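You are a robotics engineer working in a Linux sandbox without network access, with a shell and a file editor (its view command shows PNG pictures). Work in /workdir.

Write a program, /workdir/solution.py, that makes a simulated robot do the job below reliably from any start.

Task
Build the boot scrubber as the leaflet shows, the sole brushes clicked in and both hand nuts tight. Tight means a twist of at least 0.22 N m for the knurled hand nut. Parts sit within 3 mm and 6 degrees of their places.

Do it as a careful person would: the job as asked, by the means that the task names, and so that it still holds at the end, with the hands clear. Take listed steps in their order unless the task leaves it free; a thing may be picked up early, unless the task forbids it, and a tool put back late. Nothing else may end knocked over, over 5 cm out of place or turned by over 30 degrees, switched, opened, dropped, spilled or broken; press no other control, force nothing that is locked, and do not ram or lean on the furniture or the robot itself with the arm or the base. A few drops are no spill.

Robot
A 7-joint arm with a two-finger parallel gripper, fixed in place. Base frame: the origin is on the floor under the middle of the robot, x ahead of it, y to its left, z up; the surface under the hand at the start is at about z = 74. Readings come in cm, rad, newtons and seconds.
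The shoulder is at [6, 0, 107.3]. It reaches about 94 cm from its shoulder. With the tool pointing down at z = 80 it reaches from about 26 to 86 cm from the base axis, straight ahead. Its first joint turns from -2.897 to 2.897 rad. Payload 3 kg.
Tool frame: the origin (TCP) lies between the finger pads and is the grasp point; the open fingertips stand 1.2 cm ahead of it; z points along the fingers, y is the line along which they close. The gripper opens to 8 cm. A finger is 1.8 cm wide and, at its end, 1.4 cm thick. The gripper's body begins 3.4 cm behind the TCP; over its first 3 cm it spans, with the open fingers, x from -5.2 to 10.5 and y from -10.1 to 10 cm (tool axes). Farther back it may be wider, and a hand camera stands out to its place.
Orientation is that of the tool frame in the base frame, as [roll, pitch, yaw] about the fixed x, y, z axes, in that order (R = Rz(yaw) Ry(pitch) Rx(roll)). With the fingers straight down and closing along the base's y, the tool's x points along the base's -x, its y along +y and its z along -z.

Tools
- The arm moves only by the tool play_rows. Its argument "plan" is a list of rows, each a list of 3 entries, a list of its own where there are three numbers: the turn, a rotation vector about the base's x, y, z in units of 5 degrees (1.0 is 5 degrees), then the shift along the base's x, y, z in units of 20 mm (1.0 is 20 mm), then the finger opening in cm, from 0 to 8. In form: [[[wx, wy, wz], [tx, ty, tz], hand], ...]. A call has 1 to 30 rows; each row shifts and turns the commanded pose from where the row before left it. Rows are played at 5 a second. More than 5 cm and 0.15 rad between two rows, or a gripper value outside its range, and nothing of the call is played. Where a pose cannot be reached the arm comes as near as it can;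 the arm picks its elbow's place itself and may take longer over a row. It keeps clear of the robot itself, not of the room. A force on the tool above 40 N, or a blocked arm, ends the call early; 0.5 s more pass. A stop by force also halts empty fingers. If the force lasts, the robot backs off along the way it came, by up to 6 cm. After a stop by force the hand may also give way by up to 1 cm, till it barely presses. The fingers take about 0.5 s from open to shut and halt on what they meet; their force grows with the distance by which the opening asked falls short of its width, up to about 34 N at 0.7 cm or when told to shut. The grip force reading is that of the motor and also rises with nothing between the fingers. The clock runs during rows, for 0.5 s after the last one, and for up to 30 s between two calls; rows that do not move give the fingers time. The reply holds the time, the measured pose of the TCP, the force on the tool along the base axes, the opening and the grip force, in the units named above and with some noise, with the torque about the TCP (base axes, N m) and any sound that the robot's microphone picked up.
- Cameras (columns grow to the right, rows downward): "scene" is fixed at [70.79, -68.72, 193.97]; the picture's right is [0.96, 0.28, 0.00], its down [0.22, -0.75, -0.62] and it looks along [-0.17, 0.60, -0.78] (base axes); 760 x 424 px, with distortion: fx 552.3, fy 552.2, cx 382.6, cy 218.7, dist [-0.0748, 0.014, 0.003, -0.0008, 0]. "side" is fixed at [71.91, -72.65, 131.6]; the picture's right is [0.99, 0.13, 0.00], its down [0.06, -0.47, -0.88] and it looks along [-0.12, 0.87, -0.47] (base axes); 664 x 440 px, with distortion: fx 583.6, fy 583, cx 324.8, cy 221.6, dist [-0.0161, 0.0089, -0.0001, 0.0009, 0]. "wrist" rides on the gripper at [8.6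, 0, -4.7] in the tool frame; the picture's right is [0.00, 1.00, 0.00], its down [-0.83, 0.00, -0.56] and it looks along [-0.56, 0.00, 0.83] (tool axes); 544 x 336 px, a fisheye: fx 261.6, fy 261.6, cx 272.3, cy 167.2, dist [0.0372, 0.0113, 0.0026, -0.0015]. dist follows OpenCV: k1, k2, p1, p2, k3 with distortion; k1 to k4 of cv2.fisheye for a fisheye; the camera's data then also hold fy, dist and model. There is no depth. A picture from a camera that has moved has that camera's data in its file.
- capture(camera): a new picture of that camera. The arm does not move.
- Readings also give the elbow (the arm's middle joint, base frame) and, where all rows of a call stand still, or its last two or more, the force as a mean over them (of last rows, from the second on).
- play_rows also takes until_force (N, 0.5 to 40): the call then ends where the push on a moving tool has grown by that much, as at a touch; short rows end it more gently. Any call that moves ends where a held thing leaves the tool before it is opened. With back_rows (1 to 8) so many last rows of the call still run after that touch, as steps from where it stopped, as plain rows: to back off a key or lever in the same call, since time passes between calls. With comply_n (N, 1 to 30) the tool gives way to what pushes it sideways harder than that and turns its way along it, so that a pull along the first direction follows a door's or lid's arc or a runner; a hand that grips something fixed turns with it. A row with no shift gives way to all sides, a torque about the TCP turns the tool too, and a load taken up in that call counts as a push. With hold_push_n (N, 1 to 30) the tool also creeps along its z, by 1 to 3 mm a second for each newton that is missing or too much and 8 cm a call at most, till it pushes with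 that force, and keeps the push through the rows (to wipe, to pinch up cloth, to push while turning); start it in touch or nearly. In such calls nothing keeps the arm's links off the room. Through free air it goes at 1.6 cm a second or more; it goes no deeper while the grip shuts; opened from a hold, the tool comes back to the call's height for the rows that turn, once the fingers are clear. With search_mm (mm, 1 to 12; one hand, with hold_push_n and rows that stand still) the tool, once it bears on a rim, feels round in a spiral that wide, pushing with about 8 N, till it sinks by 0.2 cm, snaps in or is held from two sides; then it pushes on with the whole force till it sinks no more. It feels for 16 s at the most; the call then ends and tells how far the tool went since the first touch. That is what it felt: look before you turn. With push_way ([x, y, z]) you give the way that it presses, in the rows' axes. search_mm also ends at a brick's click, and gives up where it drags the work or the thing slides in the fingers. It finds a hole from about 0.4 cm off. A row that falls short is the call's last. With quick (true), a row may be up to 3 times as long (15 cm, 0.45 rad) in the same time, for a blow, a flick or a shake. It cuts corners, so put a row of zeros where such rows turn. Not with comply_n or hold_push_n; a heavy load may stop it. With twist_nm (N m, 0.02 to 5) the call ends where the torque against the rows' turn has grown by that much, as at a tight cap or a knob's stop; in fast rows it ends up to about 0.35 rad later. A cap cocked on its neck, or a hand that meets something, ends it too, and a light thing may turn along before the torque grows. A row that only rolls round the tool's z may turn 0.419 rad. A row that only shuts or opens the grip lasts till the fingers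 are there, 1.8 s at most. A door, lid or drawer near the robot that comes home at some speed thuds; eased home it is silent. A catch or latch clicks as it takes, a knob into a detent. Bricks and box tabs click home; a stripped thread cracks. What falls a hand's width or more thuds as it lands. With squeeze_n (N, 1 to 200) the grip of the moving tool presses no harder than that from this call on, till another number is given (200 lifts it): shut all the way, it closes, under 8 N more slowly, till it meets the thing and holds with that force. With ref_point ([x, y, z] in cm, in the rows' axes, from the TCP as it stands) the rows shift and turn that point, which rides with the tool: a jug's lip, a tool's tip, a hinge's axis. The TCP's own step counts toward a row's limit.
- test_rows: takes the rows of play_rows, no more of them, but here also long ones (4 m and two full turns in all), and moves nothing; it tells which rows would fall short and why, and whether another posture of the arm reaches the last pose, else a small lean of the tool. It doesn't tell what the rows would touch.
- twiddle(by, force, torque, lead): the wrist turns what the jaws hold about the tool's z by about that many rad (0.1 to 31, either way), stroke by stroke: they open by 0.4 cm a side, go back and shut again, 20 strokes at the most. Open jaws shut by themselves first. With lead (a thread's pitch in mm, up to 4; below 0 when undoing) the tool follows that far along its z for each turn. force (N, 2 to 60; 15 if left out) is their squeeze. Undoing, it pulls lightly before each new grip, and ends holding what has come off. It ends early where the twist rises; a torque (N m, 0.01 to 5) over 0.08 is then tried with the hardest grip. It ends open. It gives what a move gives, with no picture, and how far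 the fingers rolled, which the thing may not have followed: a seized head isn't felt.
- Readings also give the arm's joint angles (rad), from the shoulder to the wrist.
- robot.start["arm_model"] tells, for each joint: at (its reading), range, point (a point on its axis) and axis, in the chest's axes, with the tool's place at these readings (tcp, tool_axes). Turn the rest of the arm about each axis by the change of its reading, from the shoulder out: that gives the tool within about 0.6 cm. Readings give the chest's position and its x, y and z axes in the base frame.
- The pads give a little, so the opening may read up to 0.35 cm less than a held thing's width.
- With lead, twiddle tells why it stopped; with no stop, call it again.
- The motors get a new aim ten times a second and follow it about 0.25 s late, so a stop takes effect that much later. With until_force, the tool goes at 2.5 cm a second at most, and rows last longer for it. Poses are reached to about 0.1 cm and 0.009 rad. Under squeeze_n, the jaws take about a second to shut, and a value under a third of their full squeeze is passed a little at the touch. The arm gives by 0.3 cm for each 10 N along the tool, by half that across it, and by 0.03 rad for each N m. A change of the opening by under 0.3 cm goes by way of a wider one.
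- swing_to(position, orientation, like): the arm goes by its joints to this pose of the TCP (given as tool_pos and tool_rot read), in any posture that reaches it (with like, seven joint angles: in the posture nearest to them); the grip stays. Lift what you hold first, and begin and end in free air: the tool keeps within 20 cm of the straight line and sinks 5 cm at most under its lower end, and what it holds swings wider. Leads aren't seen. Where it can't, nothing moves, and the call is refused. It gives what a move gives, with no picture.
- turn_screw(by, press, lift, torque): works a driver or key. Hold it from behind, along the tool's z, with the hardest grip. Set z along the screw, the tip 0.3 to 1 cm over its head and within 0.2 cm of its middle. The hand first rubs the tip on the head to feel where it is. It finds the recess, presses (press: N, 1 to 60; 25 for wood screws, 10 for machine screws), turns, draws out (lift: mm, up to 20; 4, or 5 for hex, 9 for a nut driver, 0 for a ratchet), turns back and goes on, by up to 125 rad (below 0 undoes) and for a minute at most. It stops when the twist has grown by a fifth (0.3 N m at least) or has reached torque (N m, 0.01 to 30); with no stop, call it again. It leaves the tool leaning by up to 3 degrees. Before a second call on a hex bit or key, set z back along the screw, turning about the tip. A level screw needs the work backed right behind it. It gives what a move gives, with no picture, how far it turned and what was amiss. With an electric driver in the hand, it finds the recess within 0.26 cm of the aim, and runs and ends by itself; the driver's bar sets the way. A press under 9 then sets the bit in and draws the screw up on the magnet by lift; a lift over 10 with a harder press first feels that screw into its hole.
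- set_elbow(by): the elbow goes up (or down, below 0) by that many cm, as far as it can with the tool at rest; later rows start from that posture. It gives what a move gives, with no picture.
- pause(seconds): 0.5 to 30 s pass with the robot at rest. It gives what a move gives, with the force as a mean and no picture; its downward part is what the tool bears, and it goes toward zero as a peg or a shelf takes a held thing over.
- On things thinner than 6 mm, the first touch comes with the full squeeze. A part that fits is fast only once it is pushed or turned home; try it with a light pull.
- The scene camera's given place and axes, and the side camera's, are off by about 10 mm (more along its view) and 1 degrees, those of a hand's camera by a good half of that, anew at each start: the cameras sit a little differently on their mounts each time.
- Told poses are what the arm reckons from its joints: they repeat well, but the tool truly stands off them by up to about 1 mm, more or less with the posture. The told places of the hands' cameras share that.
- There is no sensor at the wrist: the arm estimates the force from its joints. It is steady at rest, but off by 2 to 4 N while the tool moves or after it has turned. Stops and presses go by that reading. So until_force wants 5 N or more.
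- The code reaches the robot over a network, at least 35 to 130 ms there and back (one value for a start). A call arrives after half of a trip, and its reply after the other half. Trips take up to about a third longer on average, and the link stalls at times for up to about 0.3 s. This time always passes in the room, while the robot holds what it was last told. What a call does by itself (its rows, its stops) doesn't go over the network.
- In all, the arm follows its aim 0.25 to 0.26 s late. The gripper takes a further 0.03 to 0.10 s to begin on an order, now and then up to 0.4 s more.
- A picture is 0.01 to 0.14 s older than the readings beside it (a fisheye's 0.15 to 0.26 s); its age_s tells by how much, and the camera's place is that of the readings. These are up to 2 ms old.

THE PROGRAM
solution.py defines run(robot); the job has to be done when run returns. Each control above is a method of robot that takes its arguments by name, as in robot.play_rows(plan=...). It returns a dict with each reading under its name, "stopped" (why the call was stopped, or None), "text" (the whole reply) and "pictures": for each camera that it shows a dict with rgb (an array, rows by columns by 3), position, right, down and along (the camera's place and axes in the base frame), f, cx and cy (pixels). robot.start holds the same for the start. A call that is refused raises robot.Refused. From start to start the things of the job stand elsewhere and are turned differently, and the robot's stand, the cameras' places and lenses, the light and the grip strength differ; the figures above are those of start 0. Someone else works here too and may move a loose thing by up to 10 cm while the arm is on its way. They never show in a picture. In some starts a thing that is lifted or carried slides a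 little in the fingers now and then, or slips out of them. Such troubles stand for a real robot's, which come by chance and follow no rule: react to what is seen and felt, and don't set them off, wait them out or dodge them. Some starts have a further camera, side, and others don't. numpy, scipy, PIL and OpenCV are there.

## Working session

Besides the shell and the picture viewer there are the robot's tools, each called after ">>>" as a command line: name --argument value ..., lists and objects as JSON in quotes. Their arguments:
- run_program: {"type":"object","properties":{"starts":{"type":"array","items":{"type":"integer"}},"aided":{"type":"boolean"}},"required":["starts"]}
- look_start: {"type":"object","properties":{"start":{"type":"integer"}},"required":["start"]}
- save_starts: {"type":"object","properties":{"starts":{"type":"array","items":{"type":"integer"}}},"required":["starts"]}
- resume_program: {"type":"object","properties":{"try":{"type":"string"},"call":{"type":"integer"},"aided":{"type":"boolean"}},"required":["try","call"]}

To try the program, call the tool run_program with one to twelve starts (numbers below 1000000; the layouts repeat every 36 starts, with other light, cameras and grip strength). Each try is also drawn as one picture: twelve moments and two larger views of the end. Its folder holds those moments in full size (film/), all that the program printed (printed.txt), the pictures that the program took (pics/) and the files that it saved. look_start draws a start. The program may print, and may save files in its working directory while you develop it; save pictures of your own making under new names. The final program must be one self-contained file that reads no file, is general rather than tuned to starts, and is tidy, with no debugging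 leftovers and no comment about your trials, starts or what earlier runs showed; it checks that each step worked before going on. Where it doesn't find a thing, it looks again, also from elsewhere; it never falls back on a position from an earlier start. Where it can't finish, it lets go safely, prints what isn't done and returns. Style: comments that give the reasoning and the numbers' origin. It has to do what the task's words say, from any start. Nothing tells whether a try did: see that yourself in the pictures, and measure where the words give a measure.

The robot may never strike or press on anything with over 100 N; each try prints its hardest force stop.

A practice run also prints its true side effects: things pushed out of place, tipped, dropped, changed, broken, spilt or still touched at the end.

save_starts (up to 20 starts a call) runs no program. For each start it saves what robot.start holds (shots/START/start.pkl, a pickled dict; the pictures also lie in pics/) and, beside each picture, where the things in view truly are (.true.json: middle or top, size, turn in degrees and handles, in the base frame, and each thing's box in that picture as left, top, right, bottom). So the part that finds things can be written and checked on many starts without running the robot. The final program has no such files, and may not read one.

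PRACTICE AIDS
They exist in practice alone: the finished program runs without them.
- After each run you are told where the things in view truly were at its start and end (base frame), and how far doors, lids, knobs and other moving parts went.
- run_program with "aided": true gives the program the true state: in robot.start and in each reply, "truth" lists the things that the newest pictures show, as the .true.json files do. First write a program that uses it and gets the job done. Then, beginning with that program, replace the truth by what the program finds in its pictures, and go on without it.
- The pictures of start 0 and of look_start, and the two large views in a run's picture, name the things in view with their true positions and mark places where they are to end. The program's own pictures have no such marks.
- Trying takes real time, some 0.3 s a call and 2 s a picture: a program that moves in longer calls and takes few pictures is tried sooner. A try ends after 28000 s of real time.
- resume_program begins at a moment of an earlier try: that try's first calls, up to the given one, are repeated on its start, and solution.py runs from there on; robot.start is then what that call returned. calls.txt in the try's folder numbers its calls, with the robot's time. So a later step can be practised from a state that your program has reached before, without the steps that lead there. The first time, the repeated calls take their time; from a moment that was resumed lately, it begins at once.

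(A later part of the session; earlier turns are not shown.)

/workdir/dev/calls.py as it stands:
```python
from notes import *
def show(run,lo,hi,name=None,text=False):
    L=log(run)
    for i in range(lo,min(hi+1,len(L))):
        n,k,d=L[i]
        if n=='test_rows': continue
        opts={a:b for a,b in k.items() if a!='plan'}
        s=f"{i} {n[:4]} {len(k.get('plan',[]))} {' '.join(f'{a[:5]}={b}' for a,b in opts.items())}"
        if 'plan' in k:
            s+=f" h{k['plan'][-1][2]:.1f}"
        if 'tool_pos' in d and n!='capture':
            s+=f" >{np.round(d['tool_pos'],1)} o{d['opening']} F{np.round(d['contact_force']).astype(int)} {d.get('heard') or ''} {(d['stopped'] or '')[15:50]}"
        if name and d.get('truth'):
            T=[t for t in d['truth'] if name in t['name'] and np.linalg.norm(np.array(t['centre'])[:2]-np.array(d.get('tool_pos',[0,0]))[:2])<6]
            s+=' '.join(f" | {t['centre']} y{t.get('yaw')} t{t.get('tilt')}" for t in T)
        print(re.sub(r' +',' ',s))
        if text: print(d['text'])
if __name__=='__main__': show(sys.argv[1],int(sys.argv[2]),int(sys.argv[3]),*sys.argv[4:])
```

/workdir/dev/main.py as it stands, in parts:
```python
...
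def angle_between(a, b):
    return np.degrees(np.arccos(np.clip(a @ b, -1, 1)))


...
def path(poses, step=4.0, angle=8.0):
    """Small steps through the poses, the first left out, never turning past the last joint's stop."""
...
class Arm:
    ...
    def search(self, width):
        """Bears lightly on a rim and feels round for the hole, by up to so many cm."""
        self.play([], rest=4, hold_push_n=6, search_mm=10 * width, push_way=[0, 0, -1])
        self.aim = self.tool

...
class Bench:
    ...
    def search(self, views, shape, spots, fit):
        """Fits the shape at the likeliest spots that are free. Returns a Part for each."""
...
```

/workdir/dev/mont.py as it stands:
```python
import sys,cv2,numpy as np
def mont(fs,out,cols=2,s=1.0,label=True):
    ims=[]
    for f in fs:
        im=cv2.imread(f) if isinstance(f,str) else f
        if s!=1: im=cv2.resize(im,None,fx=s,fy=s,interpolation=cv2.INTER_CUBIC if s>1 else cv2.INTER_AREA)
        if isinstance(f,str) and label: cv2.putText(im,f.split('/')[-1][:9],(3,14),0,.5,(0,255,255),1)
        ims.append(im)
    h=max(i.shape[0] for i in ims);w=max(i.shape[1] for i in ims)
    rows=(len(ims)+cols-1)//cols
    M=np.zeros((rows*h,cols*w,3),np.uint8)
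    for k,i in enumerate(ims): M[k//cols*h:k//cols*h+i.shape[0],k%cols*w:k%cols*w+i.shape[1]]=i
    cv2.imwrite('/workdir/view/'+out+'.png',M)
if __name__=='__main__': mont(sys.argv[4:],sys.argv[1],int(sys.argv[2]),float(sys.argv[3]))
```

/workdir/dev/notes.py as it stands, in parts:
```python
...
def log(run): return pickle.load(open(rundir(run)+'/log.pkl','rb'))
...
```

View /workdir/runs/020_start11/film.png

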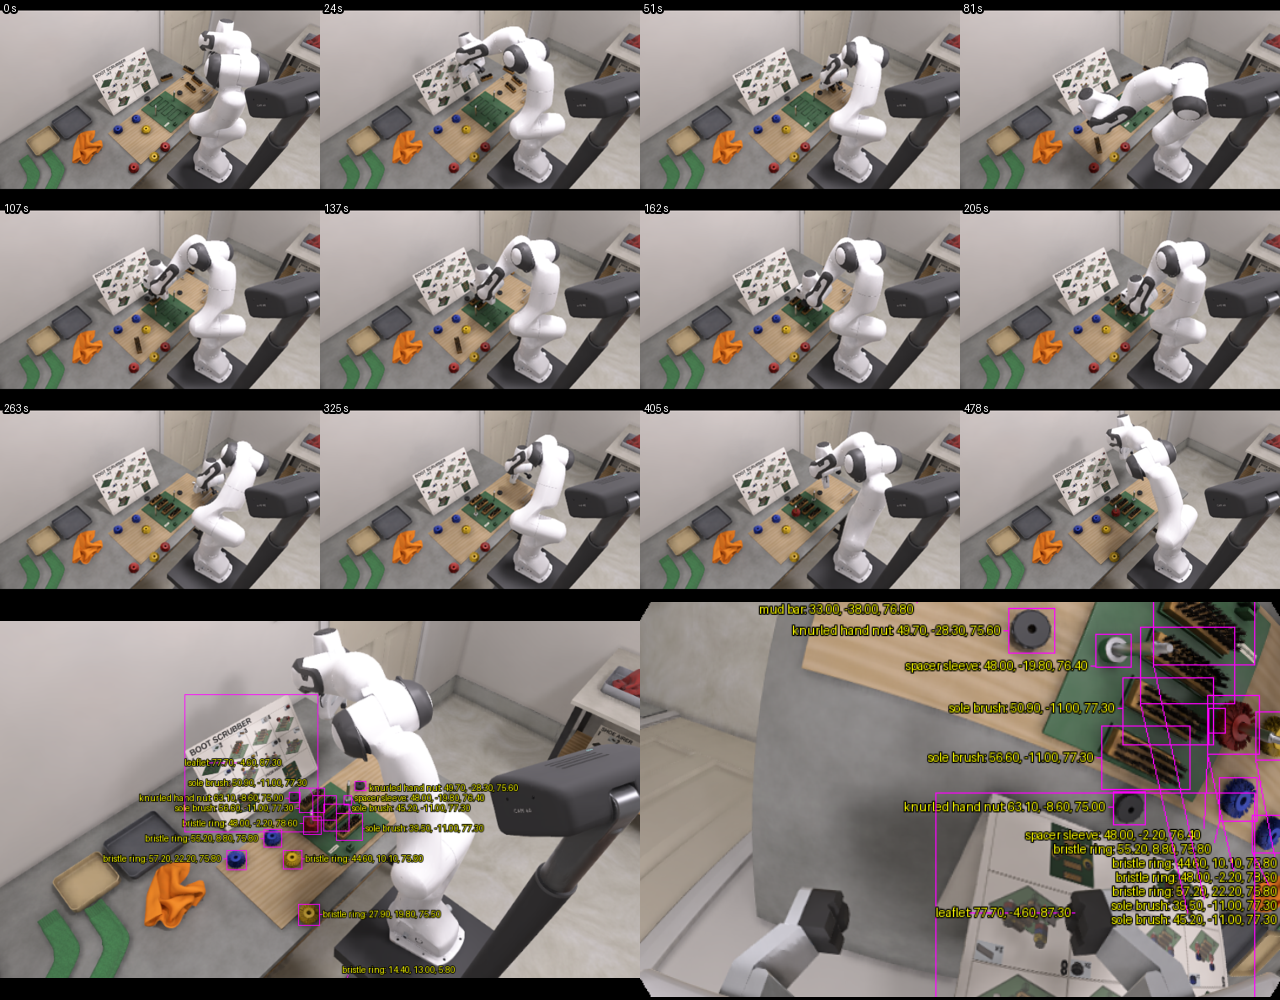

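```bash
cd /workdir/dev; export OMP_NUM_THREADS=1; python calls.py 020_start11 236 248 ring; cat slips.py; python slips.py '020*' 2>&1 | tail -30
```

```text
236 play 12 h7.4 >[28.5 12. 82. ] o7.41 F[ 0 -3 1] | [27.8, 10.8, 75.5] y16.0 t6
237 capt 0 camer=wrist
238 play 2 h7.4 >[28.3 11.5 80. ] o7.41 F[ 1 -4 -1] | [27.8, 10.8, 75.5] y16.0 t6
239 play 8 until=8 h7.4 >[27.6 10.8 76.2] o7.41 F[0 2 0] | [27.8, 10.8, 75.5] y16.0 t6
240 play 2 squee=200 h0.0 >[27.6 10.8 76.2] o5.63 F[-2 2 0] | [27.8, 10.8, 75.5] y16.0 t6
241 play 5 h0.0 >[27.6 10.8 81.2] o0.0 F[ 0 1 -1] thud, thud 5: the held thing left the tool; th
242 play 8 h0.0 >[27.6 10.8 90.9] o0.0 F[-3 0 -1] 
243 play 3 h0.0 >[27.6 10.8 94. ] o0.0 F[-2 0 -2] 
244 capt 0 camer=wrist
246 play 12 h8.0 >[ 44.1 -19.9 94. ] o8.0 F[-1 1 -1] 
247 capt 0 camer=wrist
from notes import *
T=lambda d:Pose(d['tool_pos'],Rotation.from_euler('xyz',d['tool_rot']).as_matrix())
for run in sys.argv[1:]:
    L=log(run); prev=None; out=[]
    for i,(n,k,d) in enumerate(L):
        if n!='play_rows': continue
        if k['plan'][-1][2]>0 : prev=None; continue
        tool=T(d); C=[t for t in d.get('truth') or [] if 'plate' not in t['name']]
        if not C: continue
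        if prev: C=[t for t in C if t['name']==prev[1]['name']] or C
        t=min(C,key=lambda t:np.linalg.norm(t['centre']-tool.p)); c=tool.inv(t['centre'])
        if 'left the tool' in (d['stopped'] or ''): out.append(f"{i} OUT {t['name'][-6:]} z{tool.p[2]:.0f} ->{t['centre']} t{t['tilt']} {d.get('heard')}"); prev=None; continue
        if np.linalg.norm(c)>5: continue
        lean=angle_between(tool.axis,-Z)
        if prev and (np.linalg.norm(c-prev[0])>.25 or abs(t['tilt']-prev[1]['tilt'])>3+angle_between(tool.R[2],prev[2])): out.append(f"{i} {t['name'][-6:]} {prev[0].round(1)}>{c.round(1)} t{prev[1]['tilt']}>{t['tilt']} {'F' if 'until_force' in k else 'S' if 'search_mm' in k else ''}")
        prev=(c,t,tool.R[2])
    print(run,re.sub(r' +',' ','; '.join(out)))
020* 63 brush [-0. -0. 0.2]>[-0. -0.1 0.6] t1>1 ; 519 OUT ud bar z83 ->[64.4, -3.5, 76.8] t0 None
```

```bash
cd /workdir/dev; export OMP_NUM_THREADS=1; cat notes.py | head -30; cat > x1.py <<'E'
from notes import *
import glob,os
for pat in sys.argv[1:]:
  for dd in sorted(glob.glob('/workdir/runs/'+pat)):
    run=os.path.basename(dd)
    try: L=log(run)
    except Exception: continue
    pick=None
    for i,(n,k,d) in enumerate(L):
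        if n=='play_rows' and k.get('squeeze_n')==200 and k['plan'][-1][2]==0: pick=d
        if n=='play_rows' and 'left the tool' in (d['stopped'] or '') and k['plan'][-1][2]==0 and pick and pick.get('truth'):
            p=np.array(pick['tool_pos']); t=min([t for t in pick['truth'] if 'plate' not in t['name']],key=lambda t:np.linalg.norm(t['centre']-p))
            known=[tuple(u['centre']) for j in range(0,i) for u in L[j][2].get('truth') or [] if u['name']==t['name'] and np.linalg.norm(np.array(u['centre'])-t['centre'])>.5]
            after=None
            for j in range(i+1,min(i+10,len(L))):
                c=[u for u in L[j][2].get('truth') or [] if u['name']==t['name'] and all(np.linalg.norm(np.array(u['centre'])-q)>.3 for q in known[-200:])]
                if c: after=min(c,key=lambda u:np.linalg.norm(np.array(u['centre'])[:2]-np.array(d['tool_pos'])[:2]))
            tool=Rotation.from_euler('xyz',d['tool_rot']).as_matrix()
            print(run[:3],run[9:],i,t['name'][-5:],'lean',round(angle_between(tool[:,2],-Z)),'rows',len(k['plan']),re.search(r'row \d+',d['stopped']).group(0),'moved',np.round(d['tool_pos']-p),'->',after and (np.round(np.array(after['centre'])-t['centre']),after['tilt']),d.get('heard'))
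E
python x1.py '01[3-9]*' '020*'
```

```text
from lib import *
import re
import sys
def P(d): return Pose(d['p'],d['R'])
def notes(run): return pickle.load(open(rundir(run)+'/notes.pkl','rb'))
def log(run): return pickle.load(open(rundir(run)+'/log.pkl','rb'))
SH={s.name:s for s in[BRUSH,BAR,SLEEVE,NUT,*RINGS]}
def six(p): return f'{p.p}{turn_vector(p.R).round(1)}'
def f(x):
    if isinstance(x,dict): return six(P(x))
    if isinstance(x,float): return f'{x:.2f}'
    if isinstance(x,np.ndarray) and abs(x).max()>2: return str(x.round(1))
    return str(x)
def loaded(run):
    n=[n for _,n in notes(run) if n[0]=='survey'][0]; c=Camera(); c.mount=P(n[4]); c.gains=n[5]; B=Bench(P(n[1])); B.board=P(n[2]); B.leaflet=P(n[3])
    return views(run,c),B
if __name__=='__main__':
    kinds=sys.argv[2].split(','); lo,hi=map(int,sys.argv[3:5]) if len(sys.argv)>3 else (0,9999)
    for i,n in notes(sys.argv[1]):
        if n[0] in kinds and lo<=i<=hi:
            if n[0] in('held','close'): s=f'{n[0]} {n[1][-6:]} {n[2]:.2f} '+six(P(n[3]).inv@P(n[4]))
            elif n[0]=='grip': T=P(n[4]); s=f'grip {n[1][-6:]} {n[2]:.1f} tilt {angle_between(P(n[3]).axis,Z):.0f} lean {angle_between(T.axis,-Z):.0f} {T.p.round(1)}'
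            elif n[0]=='down': s=f'down {n[1][-6:]} tilt {angle_between(P(n[2]).axis,Z):.0f} lean {angle_between(P(n[3]).axis,-Z):.0f} {P(n[3]).p.round(1)}'
            elif n[0]=='stock': s=f'stock {n[1]} '+' '.join(f"{p[0]:.2f}{p[2]['p'][:2].round()}t{angle_between(P(p[2]).axis,Z):.0f}" for p in sorted(n[2],key=first)[::-1][:4])
            else: s=' '.join(map(f,n))
            print(i,re.sub(r' +',' ',s))
014 59 60 brush lean 0 rows 13 row 11 moved [-24.  19.  14.] -> (array([-11.,  13.,   0.]), 130) None
014 63 106 brush lean 2 rows 16 row 7 moved [ 1. 13. 12.] -> (array([4., 0., 0.]), 0) None
014 63 255  ring lean 0 rows 5 row 5 moved [-0. -0.  5.] -> (array([-0.,  0.,  0.]), 0) None
014 63 272  ring lean 0 rows 16 row 10 moved [  1. -18.  15.] -> (array([-0., -2.,  0.]), 0) thud
015 1 118 d bar lean 0 rows 5 row 5 moved [ 0. -0.  5.] -> (array([ 0.,  0., -0.]), 0) None
016 1 41 brush lean 24 rows 30 row 17 moved [-18.  18.  13.] -> (array([-11.,   9.,   1.]), 41) thud
016 61 41 brush lean 21 rows 18 row 7 moved [-6.  8.  9.] -> (array([ 1., -2., -1.]), 89) None
016 61 58 brush lean 0 rows 5 row 5 moved [-0. -0.  5.] -> (array([ 0., -1., -0.]), 0) None
018 1 50 brush lean 0 rows 20 row 1 moved [-0.  0.  5.] -> None None
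018 1 69 brush lean 1 rows 13 row 1 moved [-0.  0.  5.] -> None None
018 1 89 brush lean 0 rows 18 row 18 moved [-43.  29.   4.] -> (array([-43.,  29.,   0.]), 0) None
018 10 48 brush lean 0 rows 5 row 5 moved [0. 0. 5.] -> (array([ 0., -0.,  0.]), 0) None
018 10 347 d nut lean 11 rows 27 row 8 moved [-3.  4. 18.] -> (array([-4.,  1.,  1.]), 159) thud
018 10 634 d bar lean 20 rows 8 row 8 moved [ 0. -0. 15.] -> (array([0., 0., 0.]), 90) thud
018 11 41 brush lean 7 rows 30 row 9 moved [-1.  8. 17.] -> (array([-0.,  0.,  0.]), 0) thud
018 33 103 brush lean 7 rows 5 row 5 moved [0. 0. 5.] -> (array([ 3.,  4., -1.]), 95) None
018 47 169 leeve lean 0 rows 15 row 11 moved [ 7. 27. 14.] -> (array([ 3., 12.,  0.]), 0) thud
018 61 108 brush lean 19 rows 8 row 2 moved [-0.  0.  5.] -> None None
018 61 278  ring lean 0 rows 14 row 12 moved [  9. -34.  15.] -> (array([  6., -17.,   1.]), 21) thud
018 61 638 d bar lean 25 rows 21 row 20 moved [-35.  39.   5.] -> (array([-29.,  32.,  -2.]), 90) None
019 11 39 d bar lean 0 rows 5 row 5 moved [ 0. -0.  5.] -> (array([0., 0., 0.]), 0) None
020 1 367  ring lean 0 rows 5 row 5 moved [-0. -0.  5.] -> (array([0., 0., 0.]), 0) None
020 10 644 d bar lean 25 rows 21 row 21 moved [-33.  44.   1.] -> (array([-31.,  40.,  -2.]), 90) thud
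020 10 663 d bar lean 21 rows 8 row 8 moved [-0.  0. 13.] -> (array([ 0., -0.,  0.]), 90) None
020 11 112 brush lean 5 rows 5 row 5 moved [-0. -0.  5.] -> (array([0., 0., 0.]), 0) None
020 11 241  ring lean 15 rows 5 row 5 moved [0. 0. 5.] -> (array([-13.,   2., -70.]), 0) thud, thud
020 33 78 brush lean 1 rows 13 row 12 moved [-8. 13. 16.] -> (array([-5.,  6.,  1.]), 0) thud
020 33 180 brush lean 8 rows 8 row 7 moved [ 0.  0. 12.] -> (array([ 1.,  6., -1.]), 95) None
020 33 223 brush lean 20 rows 30 row 1 moved [ 0.  0. 15.] -> None None
020 33 322 leeve lean 10 rows 30 row 1 moved [0. 0. 5.] -> None None
020 33 795 d bar lean 2 rows 5 row 5 moved [-0.  0.  5.] -> (array([ 0., -0., -0.]), 0) None
020 33 898 d bar lean 20 rows 1 row 1 moved [-0. -1.  0.] -> None None
020 59 254 leeve lean 0 rows 20 row 1 moved [ 0. -0.  5.] -> (array([ 0., -0.,  0.]), 0) None
020 59 349  ring lean 1 rows 19 row 1 moved [ 0. -0.  5.] -> None None
020 61 519 d bar lean 0 rows 21 row 1 moved [ 0. -0.  5.] -> (array([0., 0., 0.]), 0) None
```

```bash
cd /workdir/dev; export OMP_NUM_THREADS=1; python notes.py 020_start1 trouble,grip,close,stock,shove,down,again 740 | grep -n . | tail -0; python notes.py 020_start1 trouble,grip,close,stock,shove,down,again 700 999 | grep -i bar | cut -c1-220; echo; python notes.py 020_start59 trouble,grip,close,stock,shove,down,again 700 999 | grep -i bar | cut -c1-220
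```

```text
745 close ud bar 0.89 [ 0.05 -0.02 0. ][-0.4 -0.1 0.4]
745 grip ud bar 0.1 tilt 1 lean 1 [53.6 0. 78.1]
752 trouble mud bar TUMBLED
763 stock mud bar 0.96[64. 13.]t90 0.87[64. 13.]t92 0.87[64. 13.]t92 0.42[51. 22.]t90
766 close ud bar 0.97 [ 0.1 -0.09 0. ][-0.1 -0.1 0.7]
766 trouble mud bar the fingers cannot get at it
776 again mud bar 0.95 [0.08499304958281788, 0.3457962241976283]
778 shove mud bar [64.11 13. 74.61][81.3 46.6 46.4] 0.00 [60.83 11.41 75.87][ 7.9 -179.8 -0. ] [1. 0.09 0. ]
780 trouble mud bar it had to be pushed clear
790 again mud bar -0.08 [0.4580314691262495, 15.966523770986297]
790 stock mud bar 0.92[68. 12.]t91 0.85[68. 12.]t92 0.85[68. 12.]t92 0.39[49. 17.]t90
793 close ud bar 0.97 [ 0.1 -0.07 -0.02][-0.2 0.1 0.7]
793 trouble mud bar the fingers cannot get at it
803 again mud bar 0.95 [0.05040116580148531, 0.40214446247630653]
805 shove mud bar [68.01 12.03 74.66][76.4 59.4 58.1] 0.00 [65.96 11.11 75.87][ 7.9 -179.8 -0. ] [1. 0.09 0. ]
807 trouble mud bar it had to be pushed clear
817 again mud bar -0.05 [0.4683844952761851, 16.082693259739273]
817 stock mud bar 0.94[73. 12.]t91 0.86[73. 12.]t92 0.86[73. 12.]t92 0.43[79. 29.]t90
820 close ud bar 0.97 [ 0.08 -0.09 -0.05][-0.1 0. 0.6]
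822 grip ud bar 20.3 tilt 91 lean 1 [74.5 16.5 75.8]
826 trouble mud bar it could not be gripped as its place needs
829 down ud bar tilt 90 lean 0 [66.5 15.4 76. ]
842 again mud bar 0.96 [0.21783420864344907, 1.1744845790186107]
845 close ud bar 0.94 [ 0.07 -0.07 -0.02][-0.1 0. 0.4]
845 trouble mud bar the fingers cannot get at it
855 again mud bar 0.97 [0.03249170712296645, 0.5004975466907017]
886 again mud bar 0.77 [0.09564092877540745, 0.3982012372499561]

746 close ud bar 0.82 [-0.06 -0.04 -0.02][ 0.1 0.1 -0.3]
746 grip ud bar 0.1 tilt 2 lean 2 [60.7 7.1 78.1]
753 trouble mud bar TUMBLED
763 stock mud bar 0.97[26. 47.]t90 0.88[26. 47.]t87 0.88[26. 47.]t87 0.42[39. 41.]t90
766 close ud bar 0.98 [-0.09 -0.04 0.06][ 0. -0.1 -0.2]
766 trouble mud bar the fingers cannot get at it
777 again mud bar 0.94 [0.06408485978654523, 0.2895597305617089]
779 shove mud bar [26.15 47.39 74.65][88.6 -0.4 -0.8] 0.00 [21.88 40.9 75.93][ 68.9 -166.3 -0. ] [0.71 0.71 0. ]
781 trouble mud bar it had to be pushed clear
791 again mud bar 0.93 [0.09140410548062818, 0.3706944448051226]
793 shove mud bar [26.15 47.39 74.65][88.6 -0.4 -0.8] 0.00 [21.88 40.9 75.93][ 68.9 -166.3 -0. ] [0.71 0.71 0. ]
795 trouble mud bar it had to be pushed clear
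805 again mud bar -0.11 [1.3601370679686398, 14.718634339238129]
805 stock mud bar 0.90[29. 50.]t89 0.83[29. 50.]t88 0.83[29. 50.]t88 0.43[41. 36.]t0
808 close ud bar 1.00 [ 0. -0.14 0.08][0.1 0.1 0.1]
808 trouble mud bar the fingers cannot get at it
819 again mud bar 0.98 [0.07086938565246602, 0.44266828868805974]
846 again mud bar 0.87 [0.10116722224278207, 0.49569037177946845]
870 again mud bar 0.93 [0.0813921075388766, 0.3377479012622876]Traceback (most recent call last):
  File "/workdir/dev/notes.py", line 18, in <module>
    kinds=sys.argv[2].split(','); lo,hi=map(int,sys.argv[3:5]) if len(sys.argv)>3 else (0,9999)
                                  ^^^^^
ValueError: not enough values to unpack (expected 2, got 1)
```

```bash
cd /workdir; cat src/20_shapes.py
```

```text
# ---------------------------------------------------------------------------------------------
# Models of the things. Each has its origin in the middle of its underside and z up.
# ---------------------------------------------------------------------------------------------

# Points on an edge with their outward normals. The feature is higher inside the edge (None: it
# may be either way). A ragged edge, as of bristles, strays from the points by about `slack`.
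Edge = namedtuple('Edge', 'feature points normals slack', defaults=[0.0])


def across_sight(points, tangents, outward, eye):
    """Normals of an edge that are square to the line of sight and point outward."""
    normals = unit(np.cross(tangents, points - eye))
    return normals * np.sign((normals * outward).sum(-1, keepdims=True))


def box_outline(low, high, rounding, eye, step):
    """The silhouette of a box with rounded edges: where a face that is seen meets a hidden one."""
    bounds = np.array([low, high], float) + [[rounding], [-rounding]]
    seen = [eye < bounds[0] - rounding, eye > bounds[1] + rounding]
    points, normals = [np.zeros((0, 3))], [np.zeros((0, 3))]
    for along, i, j in itertools.product(range(3), (0, 1), (0, 1)):
        a, b = (along + 1) % 3, (along + 2) % 3
        if seen[i][a] != seen[j][b]:
            ticks = span(*bounds[:, along], step)
            line, outward = np.zeros((len(ticks) - 1, 3)), np.zeros(3)
            line[:, along] = (ticks[1:] + ticks[:-1]) / 2
            line[:, [a, b]] = bounds[i, a], bounds[j, b]
            outward[[a, b]] = i - 0.5, j - 0.5
            normals.append(across_sight(line, np.eye(3)[along], outward, eye))
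            points.append(line + rounding * normals[-1])
    return np.concatenate(points), np.concatenate(normals)


def box_skin(low, high, step):
    """Points all over a box's surface."""
    points = grid(*(span(a, b, step) for a, b in zip(low, high)))
    return points[(np.isclose(points, low) | np.isclose(points, high)).any(1)]


SPOKES = np.array([turn(Z * angle) @ X for angle in range(5, 360, 10)])


def circle(radius, height, eye, chosen=slice(None)):
    spokes = SPOKES[chosen]
    points = radius * spokes + height * Z
    return points, across_sight(points, np.cross(Z, spokes), spokes, eye)


def cylinder_outline(radius, low, high, eye):
    side_seen = SPOKES @ eye > radius
    pieces = [circle(radius, low, eye, side_seen != (eye[2] < low)),
              circle(radius, high, eye, side_seen != (eye[2] > high))]
    if side_seen.any():
        half = np.degrees(np.arccos(radius / np.hypot(*eye[:2])))
        for angle in (heading(eye) - half, heading(eye) + half):
            spoke, heights = turn(Z * angle) @ X, np.linspace(low, high, 7)[1:-1, None]
            pieces.append((radius * spoke + heights * Z, np.tile(spoke, (5, 1))))
    return tuple(map(np.concatenate, zip(*pieces)))


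def sight_lines(points, eye):
    """For each point, samples along the line of sight before and behind it."""
    return points[:, None] + unit(points - eye)[:, None] * span(-4, 4, 0.2)[:, None]


def beside_cylinder(points, eye, radius, low, high):
    """Which lines of sight through the points pass by a cylinder on the z axis."""
    x, y, z = np.moveaxis(sight_lines(points, eye), -1, 0)
    return ~((np.hypot(x, y) < radius) & (low < z) & (z < high)).any(1)


# A way to hold a part: the tool's pose in the part's frame; the tool's axes there once the pads
# have squared the part; the opening; how much it is to be avoided; whether it serves for fitting.
Grip = namedtuple('Grip', 'pose squared width cost final')
PITCHES = (-20, -10, 0, 10, 20, 30, 38, 46)  # about the closing line; above 0 the camera goes up
UPRIGHT = np.eye(3)
ON_END = turn(-90 * Y)


def grip_at(place, width, pitch, cost=0.0, roll=0, skew=0, rest=UPRIGHT):
    """A grip from above as the part stands when turned by `rest`.

    A camera that hangs low sees little of the part's top, so that way costs twice as much.
    """
    squared = turn(Y * pitch) @ DOWN
    final = rest is UPRIGHT and roll == skew == 0 and pitch in PITCHES
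    cost += max(pitch, -2 * pitch) / 20 + 3 * (not final) + (abs(roll) + abs(skew)) / 10
    pose = Pose(place, rest.T @ turn(Z * skew) @ turn(X * roll) @ squared)
    return Grip(pose, rest.T @ squared, width, cost, final)


class Shape:
    """edges(eye, up) tell the thing in a picture taken from that point, both in its own frame;
    details(eye) help to fit it.

    Loose parts also have:
      probe       about half the width of their narrowest patch of colour
      yaw_step    how finely their turn is searched
      spins       the turns about z that leave them as they are
      reversible  whether top and bottom are alike
      tilts       by which they may lean over the board's edge
      falls       the ways in which they can lie when toppled
      rests       the ways in which they can be put down, the nearest to upright first
      seated      the merit halfway between a fit to the part in its seat and one to the empty seat
    """
    yaw_step, spins, reversible = 15, (0, 180), False
    sure = 0.7  # a fit with this merit is looked into no further

    def __init__(self, name, size):
        self.name, self.size = name, np.array(size, float)
        self.low, self.high = self.size * [-0.5, -0.5, 0], self.size * [0.5, 0.5, 1]
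        self.width, self.height, self.middle = size[1], size[2], size[2] / 2 * Z

    def details(self, eye):
        return []

    @cached_property
    def skin(self):
        return box_skin(self.low, self.high, 0.8)

    def covers(self, pose, points, margin=0.0):
        return (abs(pose.inv(points)[..., :2]) < self.size[:2] / 2 + margin).all(-1)

    def holds(self, pose, points, margin=0.0):
        return (abs(pose.inv(points) - self.middle) < self.size / 2 + margin).all(-1)

    def alike(self, pose):
        """The poses in which it looks the same, leaving out those that are needlessly upside down."""
        ends = [pose]
        if self.reversible:
            ends = [end for end in (pose, pose @ about(self.middle, 180 * X)) if end.axis[2] > -0.5]
        return [end @ Pose(R=turn(Z * spin)) for end in ends for spin in self.spins]


class Slab(Shape):
    probe = 0.7

    def __init__(self, name, size, feature, rounding, step):
        super().__init__(name, size)
        self.feature, self.rounding, self.step = feature, rounding, step

    def edges(self, eye, up):
        return [Edge(self.feature, *box_outline(self.low, self.high, self.rounding, eye, self.step))]


class Round(Shape):
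    """A part that goes on a post.

    Near the ground the hand can pitch from -21 to 54 degrees. So a part that lay on its side is
    let go leaning by up to 27 degrees, and drops upright; it would take 44 to topple the nut.
    """
    spins, reversible, falls = range(0, 360, 15), True, [turn(90 * Y)]
    rests = [turn(Y * tilt * side) for tilt in (0, 9, 18, 27, 48, 90, 97, 103, 108, 180) for side in (1, -1)]

    def __init__(self, name, diameter, height, grip_height):
        super().__init__(name, (diameter, diameter, height))
        self.radius = diameter / 2
        self.grips = [grip_at((grip_height + rise) * Z, diameter, pitch, rise, roll)
                      for pitch in PITCHES for rise in (0, 0.3, 0.6) for roll in (0, -14, 14)]
        self.grips += [grip_at(self.middle + 0.4 * Z, diameter, pitch, 4) for pitch in range(-180, 180, 4)]

    @cached_property
    def skin(self):
        return np.concatenate([self.radius * share * SPOKES[::2] + z * Z
                               for share in (0.35, 0.7, 1) for z in span(0, self.height, 1.2)])

    def end_circle(self, feature, radius, eye):
        """A circle on the end that faces the eye; nothing if that end is seen edge on."""
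        seen = slice(None) if abs(unit(eye - self.middle)[2]) > 0.25 else slice(0)
        return Edge(feature, *circle(radius, self.height * (eye[2] > self.height / 2), eye, seen))


class Sleeve(Round):
    """Polished steel: what faces up shines, the rest mirrors the bench."""
    probe, tilts, seated = 0.28, (14, 19, 24, 30), 0.47

    def edges(self, eye, up):
        if abs(up[2]) > 0.7:
            return [self.end_circle('steel', self.radius, eye), self.end_circle('dark', 0.63, eye)]
        gleam = heading(unit(up * [1, 1, 0]) + unit(eye * [1, 1, 0]))  # here the side mirrors the ceiling
        spokes = turn(np.outer(gleam + span(-50, 50, 10), Z)) @ X
        pieces = [(self.radius * spokes + z * Z, np.cross(Z, spokes), (z - 1) * Z) for z in (0, self.height)]
        pieces += [(self.radius * spoke + np.outer(span(0.3, 1.7, 0.35), Z), Z, spoke - spokes[5])
                   for spoke in spokes[[0, -1]]]
        return [Edge('steel', np.concatenate([piece[0] for piece in pieces]),
                     np.concatenate([across_sight(*piece, eye) for piece in pieces]), 0.04)]

    def details(self, eye):
        return [Edge(None, *cylinder_outline(self.radius, 0, self.height, eye), 0.04)]


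class Ring(Round):
    """A flat hub in a wheel of bristles."""
    probe, tilts, seated = 0.6, (6, 9, 12), 0.58

    def __init__(self, colour):
        super().__init__(colour + ' ring', 5.8, 2.4, 2.0)
        self.colour = colour

    def edges(self, eye, up):
        return [Edge(self.colour, *cylinder_outline(2.77, 0.2, self.height - 0.2, eye), 0.15)]

    def details(self, eye):
        return [self.end_circle('bright', 1.59, eye), self.end_circle('dark', 0.65, eye)]


class Nut(Round):
    """A knurled head on a narrower collar."""
    probe, tilts, seated, sure, reversible = 0.4, (12, 19, 26, 33, 40), 0.34, 0.8, False
    falls = [turn(48 * Y), turn(90 * Y), turn(180 * Y)]  # on both rims, on the head's rim, on its top
    head, collar = (1.82, 0.8, 2.1), (1.2, 0.0, 0.8)

    def edges(self, eye, up):
        edges = []
        for piece, other in itertools.permutations((self.head, self.collar)):
            points, normals = cylinder_outline(*piece, eye)
            outer = beside_cylinder(points, eye, *other)
            edges.append(Edge('grey', points[outer], normals[outer], 0.04))
        return edges

    def details(self, eye):
        return [self.end_circle('dark', 0.42, eye)]

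    @cached_property
    def skin(self):
        return np.concatenate([radius * share * SPOKES[::2] + z * Z for share in (0.35, 0.7, 1)
                               for radius, *ends in (self.head, self.collar) for z in ends])


class Long(Shape):
    """A part too long for the fingers to close on its ends.

    The hand can't roll it back about its length. Toppled, it is stood on end and gripped anew.
    """

    def __init__(self, name, size):
        super().__init__(name, size)
        # At these pitches and places the hand clears the ground both before and after the turn.
        self.grips = self.upright_grips() + [
            grip_at(self.middle + along * X, self.size[1 + quarter % 2], pitch, 8,
                    rest=turn(90 * quarter * Z) @ ON_END)
            for quarter in range(4) for pitch, along in ((70, 0), (70, 1.5), (-40, 2), (-50, 3))]
        # One that leans on something is first laid flat.
        self.grips += [
            grip_at(self.middle + along * X, self.size[1 + quarter % 2], pitch,
                    14 + abs(along) / 3, roll, rest=turn(90 * quarter * X))
            for quarter in (1, 2, 3) for pitch in (-15, 0, 15, 30) for along in 0.7 * span(-1, 1, 1) * self.high[0]
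            for roll in (0, -14, 14, -26, 26)]


class Brush(Long):
    """A wooden block with black bristles."""
    probe, yaw_step, tilts, sure = 0.5, 10, (4, 7, 11, 15, 21), 0.62
    falls = [turn(95 * X), turn(180 * X), turn(98 * Y)]  # on side or end it leans on the bristles
    rests = [UPRIGHT, ON_END, ON_END.T, turn(90 * X), turn(-90 * X), turn(180 * X)]
    block = 1.6

    @cached_property
    def skin(self):
        return np.concatenate([box_skin(self.low, [*self.high[:2], self.block], 0.8),
                               box_skin([-4.6, -1.3, self.block + 0.7], [4.6, 1.3, self.height], 0.9)])

    def upright_grips(self):
        """The fingertips take the wood 0.9 above its foot, clear of the pocket's rim.

        The rolled and skewed grips only serve to fetch a brush in from the edge of the arm's reach.
        """
        askew = (0, 0), (-14, 0), (14, 0), (-26, 0), (26, 0), (0, -20), (0, 20)
        return [grip_at((along, 0, 2.1 + rise), self.width, pitch, abs(along) / 3 + 2 * rise, *turns)
                for along in span(-3, 3, 1.5) for rise in (0, 0.4, 1.1) for pitch in PITCHES for turns in askew]

    def edges(self, eye, up):
        points, normals = box_outline(self.low, [*self.high[:2], self.block], 0.15, eye, 0.4)
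        tufts, outward = box_outline([-4.5, -1.15, self.block], [4.5, 1.15, 3.55], 0, eye, 0.7)
        above = eye[2] > self.block
        bare = points[:, 2] < (self.block - 0.3 if above else self.height)
        lines = sight_lines(tufts, eye)
        free = above | ~((lines > self.low) & (lines < [*self.high[:2], self.block + 0.1])).all(2).any(1)
        return [Edge('brown', points[bare], normals[bare]), Edge('black', tufts[free], outward[free], 0.25)]


class Bar(Long):
    """Polished steel: what faces up shines, the rest mirrors the bench."""
    probe, yaw_step, tilts, seated, reversible = 0.27, 3, (), 0.6, True
    falls = [turn(90 * X), ON_END]
    rests = [UPRIGHT, ON_END, ON_END.T, turn(90 * X), turn(-90 * X)]

    def upright_grips(self):
        return [grip_at((along, 0, 3.7), self.width, pitch, abs(along)) for pitch in PITCHES for along in (-3, 0, 3)]

    def edges(self, eye, up):
        low, high, axis = self.low.copy(), self.high.copy(), abs(up).argmax()
        low[axis] = high[axis] = (high if up[axis] > 0 else low)[axis]
        return [Edge('steel', *box_outline(low, high, 0, eye, 0.3))]

    def details(self, eye):
        return [Edge(None, *box_outline(self.low, self.high, 0, eye, 0.3), 0.04)]


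PLATE = Slab('plate', (24, 27, PLATE_TOP), 'green', 0.2, 0.6)
BOARD = Slab('parts board', (78, 30, 0.6), 'board', 0.15, 1.5)
LEAFLET = Slab('leaflet', (42, 29.7, 0.2), 'bright', 0.0, 2.5)  # A3, leaning back by 30 degrees
BRUSH = Brush('sole brush', (9.8, 3.0, 3.8))
BAR = Bar('mud bar', (13.0, 0.6, 4.5))
SLEEVE = Sleeve('spacer sleeve', 2.56, 2.0, 1.7)
NUT = Nut('hand nut', 3.7, 2.1, 1.8)
RINGS = [Ring(colour) for colour in ('red', 'blue', 'yellow')]


def leaflet_steps():
    """Each part with its seat in the plate's frame, in the leaflet's order."""
    steps = [(BRUSH, Pose((0, y, PLATE_TOP))) for y in POCKET_YS]
    height = PLATE_TOP
    for shape in [SLEEVE, *RINGS, NUT]:
        steps += [(shape, Pose((*post, height))) for post in POSTS]
        height += shape.height
    return steps + [(BAR, Pose((0, SLOT_Y, PLATE_TOP)))]


STEPS = leaflet_steps()
```

```bash
cd /workdir; cat src/30_fit.py; sed -n 1,60p dev/lib.py
```

```text
# ---------------------------------------------------------------------------------------------
# Fitting models to pictures
# ---------------------------------------------------------------------------------------------

def contrast(views, shape, pose, shifts=np.zeros((1, 3)), probe=None):
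    """For each shift of the pose, how clearly the features drop across its edges (up to 1).

    The two samples lie `probe` inside and outside of an edge, so errors of that size don't hurt.
    """
    probe = probe or shape.probe
    total, count = np.zeros(len(shifts)), np.zeros(len(shifts))
    for view in views:
        for feature, points, normals, _ in shape.edges(pose.inv(view.pose.p), pose.R[2]):
            inner = view.project(pose(points - probe * normals) + shifts[:, None])
            outer = view.project(pose(points + probe * normals) + shifts[:, None])
            seen = view.sample('clear', outer) * view.sample('clear', inner)
            drop = np.clip(view.sample(feature, inner) - view.sample(feature, outer), -1, 1)
            total += (drop * seen).sum(1)
            count += 0.7 * seen.sum(1) + 0.3 * len(points)  # hiding an edge mustn't pay
    return total / np.maximum(count, 1)


class Matches:
    """A model's edge points, each paired with the picture's edge within `reach` pixels of it."""

    def __init__(self, view, shape, pose, reach):
        self.view, self.expected = view, 0
        found, eye = [], pose.inv(view.pose.p)
        steps = np.arange(-np.ceil(reach) - 3, np.ceil(reach) + 3.1, 0.5)
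        for feature, points, normals, slack in shape.edges(eye, pose.R[2]) + shape.details(eye):
            pixels = view.project(pose(points))
            per_cm = (view.project(pose(points + 0.02 * normals)) - pixels) / 0.02
            across, weights = unit(per_cm), 1 / (1 + slack * np.linalg.norm(per_cm, axis=1))
            lines = pixels[:, None] + across[:, None] * steps[:, None]
            # The feature says whether an edge is of the right kind. Its exact place is taken
            # from the plain colours, whose steepest slope stays put in a blurred picture.
            slope = gaussian_filter1d(view.sample('rgb', lines), 1.5, axis=1, order=1)
            slope = np.linalg.norm(slope, axis=2)
            values = view.sample(feature or 'bright', lines)
            drop = np.roll(values, 4, 1) - np.roll(values, -4, 1)
            before, after = np.roll(slope, 1, 1), np.roll(slope, -1, 1)
            merit = ((slope >= before) & (slope > after) & (abs(steps) <= reach)) * np.sqrt(slope)
            merit *= ramp(drop if feature else abs(drop), 0.25, 0.8) * np.exp(-0.5 * (steps / reach) ** 2)
            best = np.arange(len(points)), merit.argmax(1)
            bend = np.minimum(before[best] - 2 * slope[best] + after[best], -1e-6)
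            offset = steps[best[1]] + 0.25 * (before[best] - after[best]) / bend
            seen = view.sample('clear', pixels) > 0.5
            good = seen & (merit[best] > 0)
            found.append([a[good] for a in (points, pixels + across * offset[:, None], across, weights)])
            self.expected += 0.7 * seen.sum() + 0.3 * len(points)
        self.points, self.pixels, self.across, self.weights = map(np.concatenate, zip(*found))

    def errors(self, pose):
        offsets = self.view.project(pose(self.points)) - self.pixels
        return (offsets * self.across).sum(1) * self.weights


def soften(errors, scale=0.7):
    """Pixel errors reshaped so that least squares all but ignores wrong pairs (Cauchy loss)."""
    return np.sign(errors) * scale * np.sqrt(np.log1p((errors / scale) ** 2))


def refine(views, shape, pose, leeway, reaches=(5, 3, 2), frame=None):
    """Fits a pose to the edges. Returns it, with the share of its edge points that were found.

    leeway: by how much it may be off, as 3 shifts and 3 turns in its own axes or in the frame's.
    """
    frame, leeway, six = frame or pose, np.maximum(leeway, 1e-4), np.zeros(6)
    within = frame.inv @ pose
    for reach in reaches:
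        matches = [Matches(view, shape, pose, reach) for view in views]

        def errors(six):
            trial = frame.nudged(six * leeway) @ within
            return np.concatenate([soften(m.errors(trial)) for m in matches] + [six])

        six = least_squares(errors, six, max_nfev=8).x
        pose = frame.nudged(six * leeway) @ within
    found = sum((abs(m.errors(pose)) < 1).sum() for m in matches)
    return pose, found / max(sum(m.expected for m in matches), 1)


def best_guesses(views, shape, poses, shifts, probe=None, count=1):
    """Of the poses, each at its best shift, the few with the highest contrast."""
    ranked = []
    for pose in poses:
        scores = contrast(views, shape, pose, shifts, probe)
        ranked.append((scores.max(), pose.shifted(shifts[scores.argmax()])))
    return [pose for _, pose in sorted(ranked, key=lambda entry: -entry[0])[:count]]


def calibrate(views, camera, plate):
    """Finds the wrist camera's mount and the plate's pose together. Returns the plate's pose.

    The mount is told only to about 0.6 cm and 0.6 degrees. Its error turns with the hand while
    the plate stays, so views from several sides tell the two apart.
    """
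    leeway = np.array([0.6] * 6 + [5, 5, 0.05, 0.1, 0.1, 10])
    numbers, flat = np.zeros(12), plate
    for reach in (14, 7, 3, 2):
        matches = [Matches(view, PLATE, plate, reach) for view in views]

        def errors(numbers):
            camera.mount = Pose().nudged(numbers[:6])
            trial = flat.nudged(numbers[6:])
            return np.concatenate([soften(m.errors(trial), reach / 4) for m in matches]
                                  + [numbers / leeway])

        numbers = least_squares(errors, numbers, max_nfev=15).x
        camera.mount, plate = Pose().nudged(numbers[:6]), flat.nudged(numbers[6:])
        for view in views:
            view.cache.pop('clear')
    return plate


from main import *
import main, cam, pickle, glob, time, os, leaf2
from mont import mont
np.set_printoptions(precision=2,suppress=True,linewidth=200,legacy='1.25')
def rundir(r): return sorted(glob.glob(f'/workdir/runs/{r}'))[-1]
def views(run,camera=None):
    run=rundir(run); camera=camera or Camera(); L=pickle.load(open(run+'/log.pkl','rb')); fs=sorted(glob.glob(run+'/pics/*_wrist.png'),key=lambda f:int(os.path.basename(f).split('_')[0])); out=[]
    caps=[]; last=None
    for i,(n,k,d) in enumerate(L):
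        if 'tool_pos' in d: last=d
        if n=='capture' and k['camera']=='wrist': caps.append((i,d,last))
    for f,(i,d,last) in zip(fs[-len(caps):],caps):
        p=dict(d['pictures']['wrist']); p['rgb']=cv2.imread(f)[:,:,::-1]
        v=View(p,camera,Pose(last['tool_pos'],Rotation.from_euler('xyz',last['tool_rot']).as_matrix()),last['opening']); v.file=f; v.truth=d.get('truth'); v.i=i; out.append(v)
    return out
def draw(v,items,s=1,crop=None,reach=None):
    im=np.clip(v.rgb*v.camera.gains,0,255).astype(np.uint8)[:,:,::-1]; o=np.zeros(2)
    if crop is not None:
        c,h,out=crop; c=v.project(c); s=out/(2*h); o=c-h
        im=cv2.warpAffine(im,np.array([[s,0,-o[0]*s],[0,s,-o[1]*s]]),(out,out),flags=cv2.INTER_CUBIC)
    else: im=cv2.warpAffine(im,np.array([[s,0,0],[0,s,0.]]),(int(im.shape[1]*s),int(im.shape[0]*s)),flags=cv2.INTER_CUBIC)
    for sh,P in items:
        e=P.inv(v.pose.p)
        for E in sh.edges(e,P.R[2])+sh.details(e):
            for u in (v.project(P(E.points))-o)*s: cv2.circle(im,tuple(np.round(u).astype(int).tolist()),1,(0,255,0),-1)
        if reach:
            for u in (Matches(v,sh,P,reach).pixels-o)*s: cv2.circle(im,tuple(np.round(u).astype(int).tolist()),1,(255,0,255),-1)
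    return im
def closeup(v,sh,P,out=260,reach=None,m=.75):
    c=P(sh.middle); h=max(sh.size)*m*262/np.linalg.norm(c-v.pose.p)
    return draw(v,[(sh,P)],crop=(c,h,out),reach=reach)
KEY={'sole brush':'brush','mud bar':'mud','spacer sleeve':'sleeve','hand nut':'nut'}
def nearest_truth(T,sh,P):
    c=P(sh.middle); C=[t for t in T if KEY.get(sh.name,'ring') in t['name']]
    if not C: return np.full(3,99.),{'tilt':-1,'yaw':0}
    t=min(C,key=lambda t:np.linalg.norm(c-t['centre'])); return c-t['centre'],t
```

```bash
cd /workdir; cat dev/fake.py; grep -n "def finger_boxes" -A14 src/10_view.py
```

```text
# kinematic dry run: survey pictures of a real run, then vision stubbed
from notes import *
class Fake:
    Refused=RuntimeError
    def __init__(s): s.T=Pose([45,10,104],DOWN); s.o=8; s.t=0; s.n=0; s.h=8
    def rep(s): return dict(tool_pos=s.T.p,tool_rot=Rotation.from_matrix(s.T.R).as_euler('xyz'),opening=s.o,**{'joint angles':[0]*6+[np.radians(wrist_roll(s.T))]},contact_force=[0,0,0],wrist_torque=[0,0,.5*(s.o<4)],stopped=None)
    def pause(s,seconds): return s.rep()
    def test_rows(s,plan): assert len(plan)<=30; return dict(text='ok')
    def capture(s,camera): return dict(pictures=dict(wrist=s.pic))
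    def play_rows(s,plan,**k):
        assert 1<=len(plan)<=30; s.t+=.2*len(plan)+.6; s.n+=1
        for w,t,h in plan:
            assert 0<=h<=8
            w=np.array(w)*5; assert np.linalg.norm(t)*2<=5 and np.linalg.norm(w)<=(24 if np.hypot(*w[:2])<1e-3 else 8.59),(w,t)
            s.T=Pose(s.T.p+np.array(t)*2,turn(w)@s.T.R)
            if h: s.h=h
            s.o=h or (s.w if s.w==3.7 else s.h-PLAY)
        return s.rep()
if __name__=='__main__':
  for run in sys.argv[2:]:
    vs,B=loaded(run); B.take_stock(vs[:10],*WHOLE_BENCH,.25); B.first_parts=list(B.loose)
    R=Fake(); R.pic=vs[0].picture; J=Job(R); J.bench=B; J.look_closely=lambda p:p; J.track_plate=lambda v:None; J.sits=lambda *a:J.rise(8) or J.fin; J.measure_held=lambda v:J.held.pose; J.clicked=lambda:True; J.fin=True
    def la(p):
        q=B.loose[-1]
        if isinstance(q.shape,Round):
            t=angle_between(q.pose.axis,Z); goal=0 if t<40 else 180 if t>150 else 90 if t>70 else 48
            B.loose[-1]=q._replace(pose=B.resting(q.shape,about(q.pose.p,unit(np.cross(Z,q.pose.axis))*(goal-t))@q.pose))
    J.look_around=la; done=set()
    for shp,seat in STEPS:
        R.w=shp.width; main.NOTES.clear(); t=time.time(); k=int(sys.argv[1])
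        if k and len(B.stock(shp))==1:
            q=B.stock(shp)[0]; B.loose.remove(q); B.loose.append(q._replace(pose=B.resting(shp,Pose(q.pose.p+(shp is BAR)*5*B.plate.R[:,1],turn(Z*heading(q.pose.R[:,0]))@shp.falls[-min(k,len(shp.falls))])@Pose(-shp.middle))))
        import io,contextlib
        try:
            with contextlib.redirect_stdout(io.StringIO()): J.fit(shp,seat)
        except GiveUp as e: print(e,set(n[2] for n in main.NOTES if n[0]=='trouble')); B.fitted.append((shp,seat)); J.held=None; B.loose=[p for p in B.loose if p.shape is not shp]
        S=[f'g{n[2]:.0f}/{angle_between(n[4].axis,-Z):.0f}' if n[0]=='grip' else f'down t{angle_between(n[2].axis,Z):.0f}/{angle_between(n[3].axis,-Z):.0f}' for n in main.NOTES if n[0] in('grip','down')]
        if len(S)>1: print(run[4:],shp.name,round(R.t),f'cpu{time.time()-t:.0f}',*S[:8])
30:def finger_boxes(opening):
31-    """The finger tips and their stems, which lean outward, as (low, high) in the tool frame."""
32-    boxes = []
33-    for side in (-1, 1):
34-        for thick, near, far in ((1.4, -0.9, 1.2), (2.1, -1.8, -0.9), (2.9, -3.4, -1.8)):
35-            ys = sorted((side * opening / 2, side * (opening / 2 + thick)))
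36-            boxes.append(((-0.9, ys[0], near), (0.9, ys[1], far)))
37-    return boxes
38-
39-
40-class Camera:
41-    """What is learnt about a camera: how it sits off its told place, and its colour gains."""
42-
43-    def __init__(self):
44-        self.mount = Pose()
```

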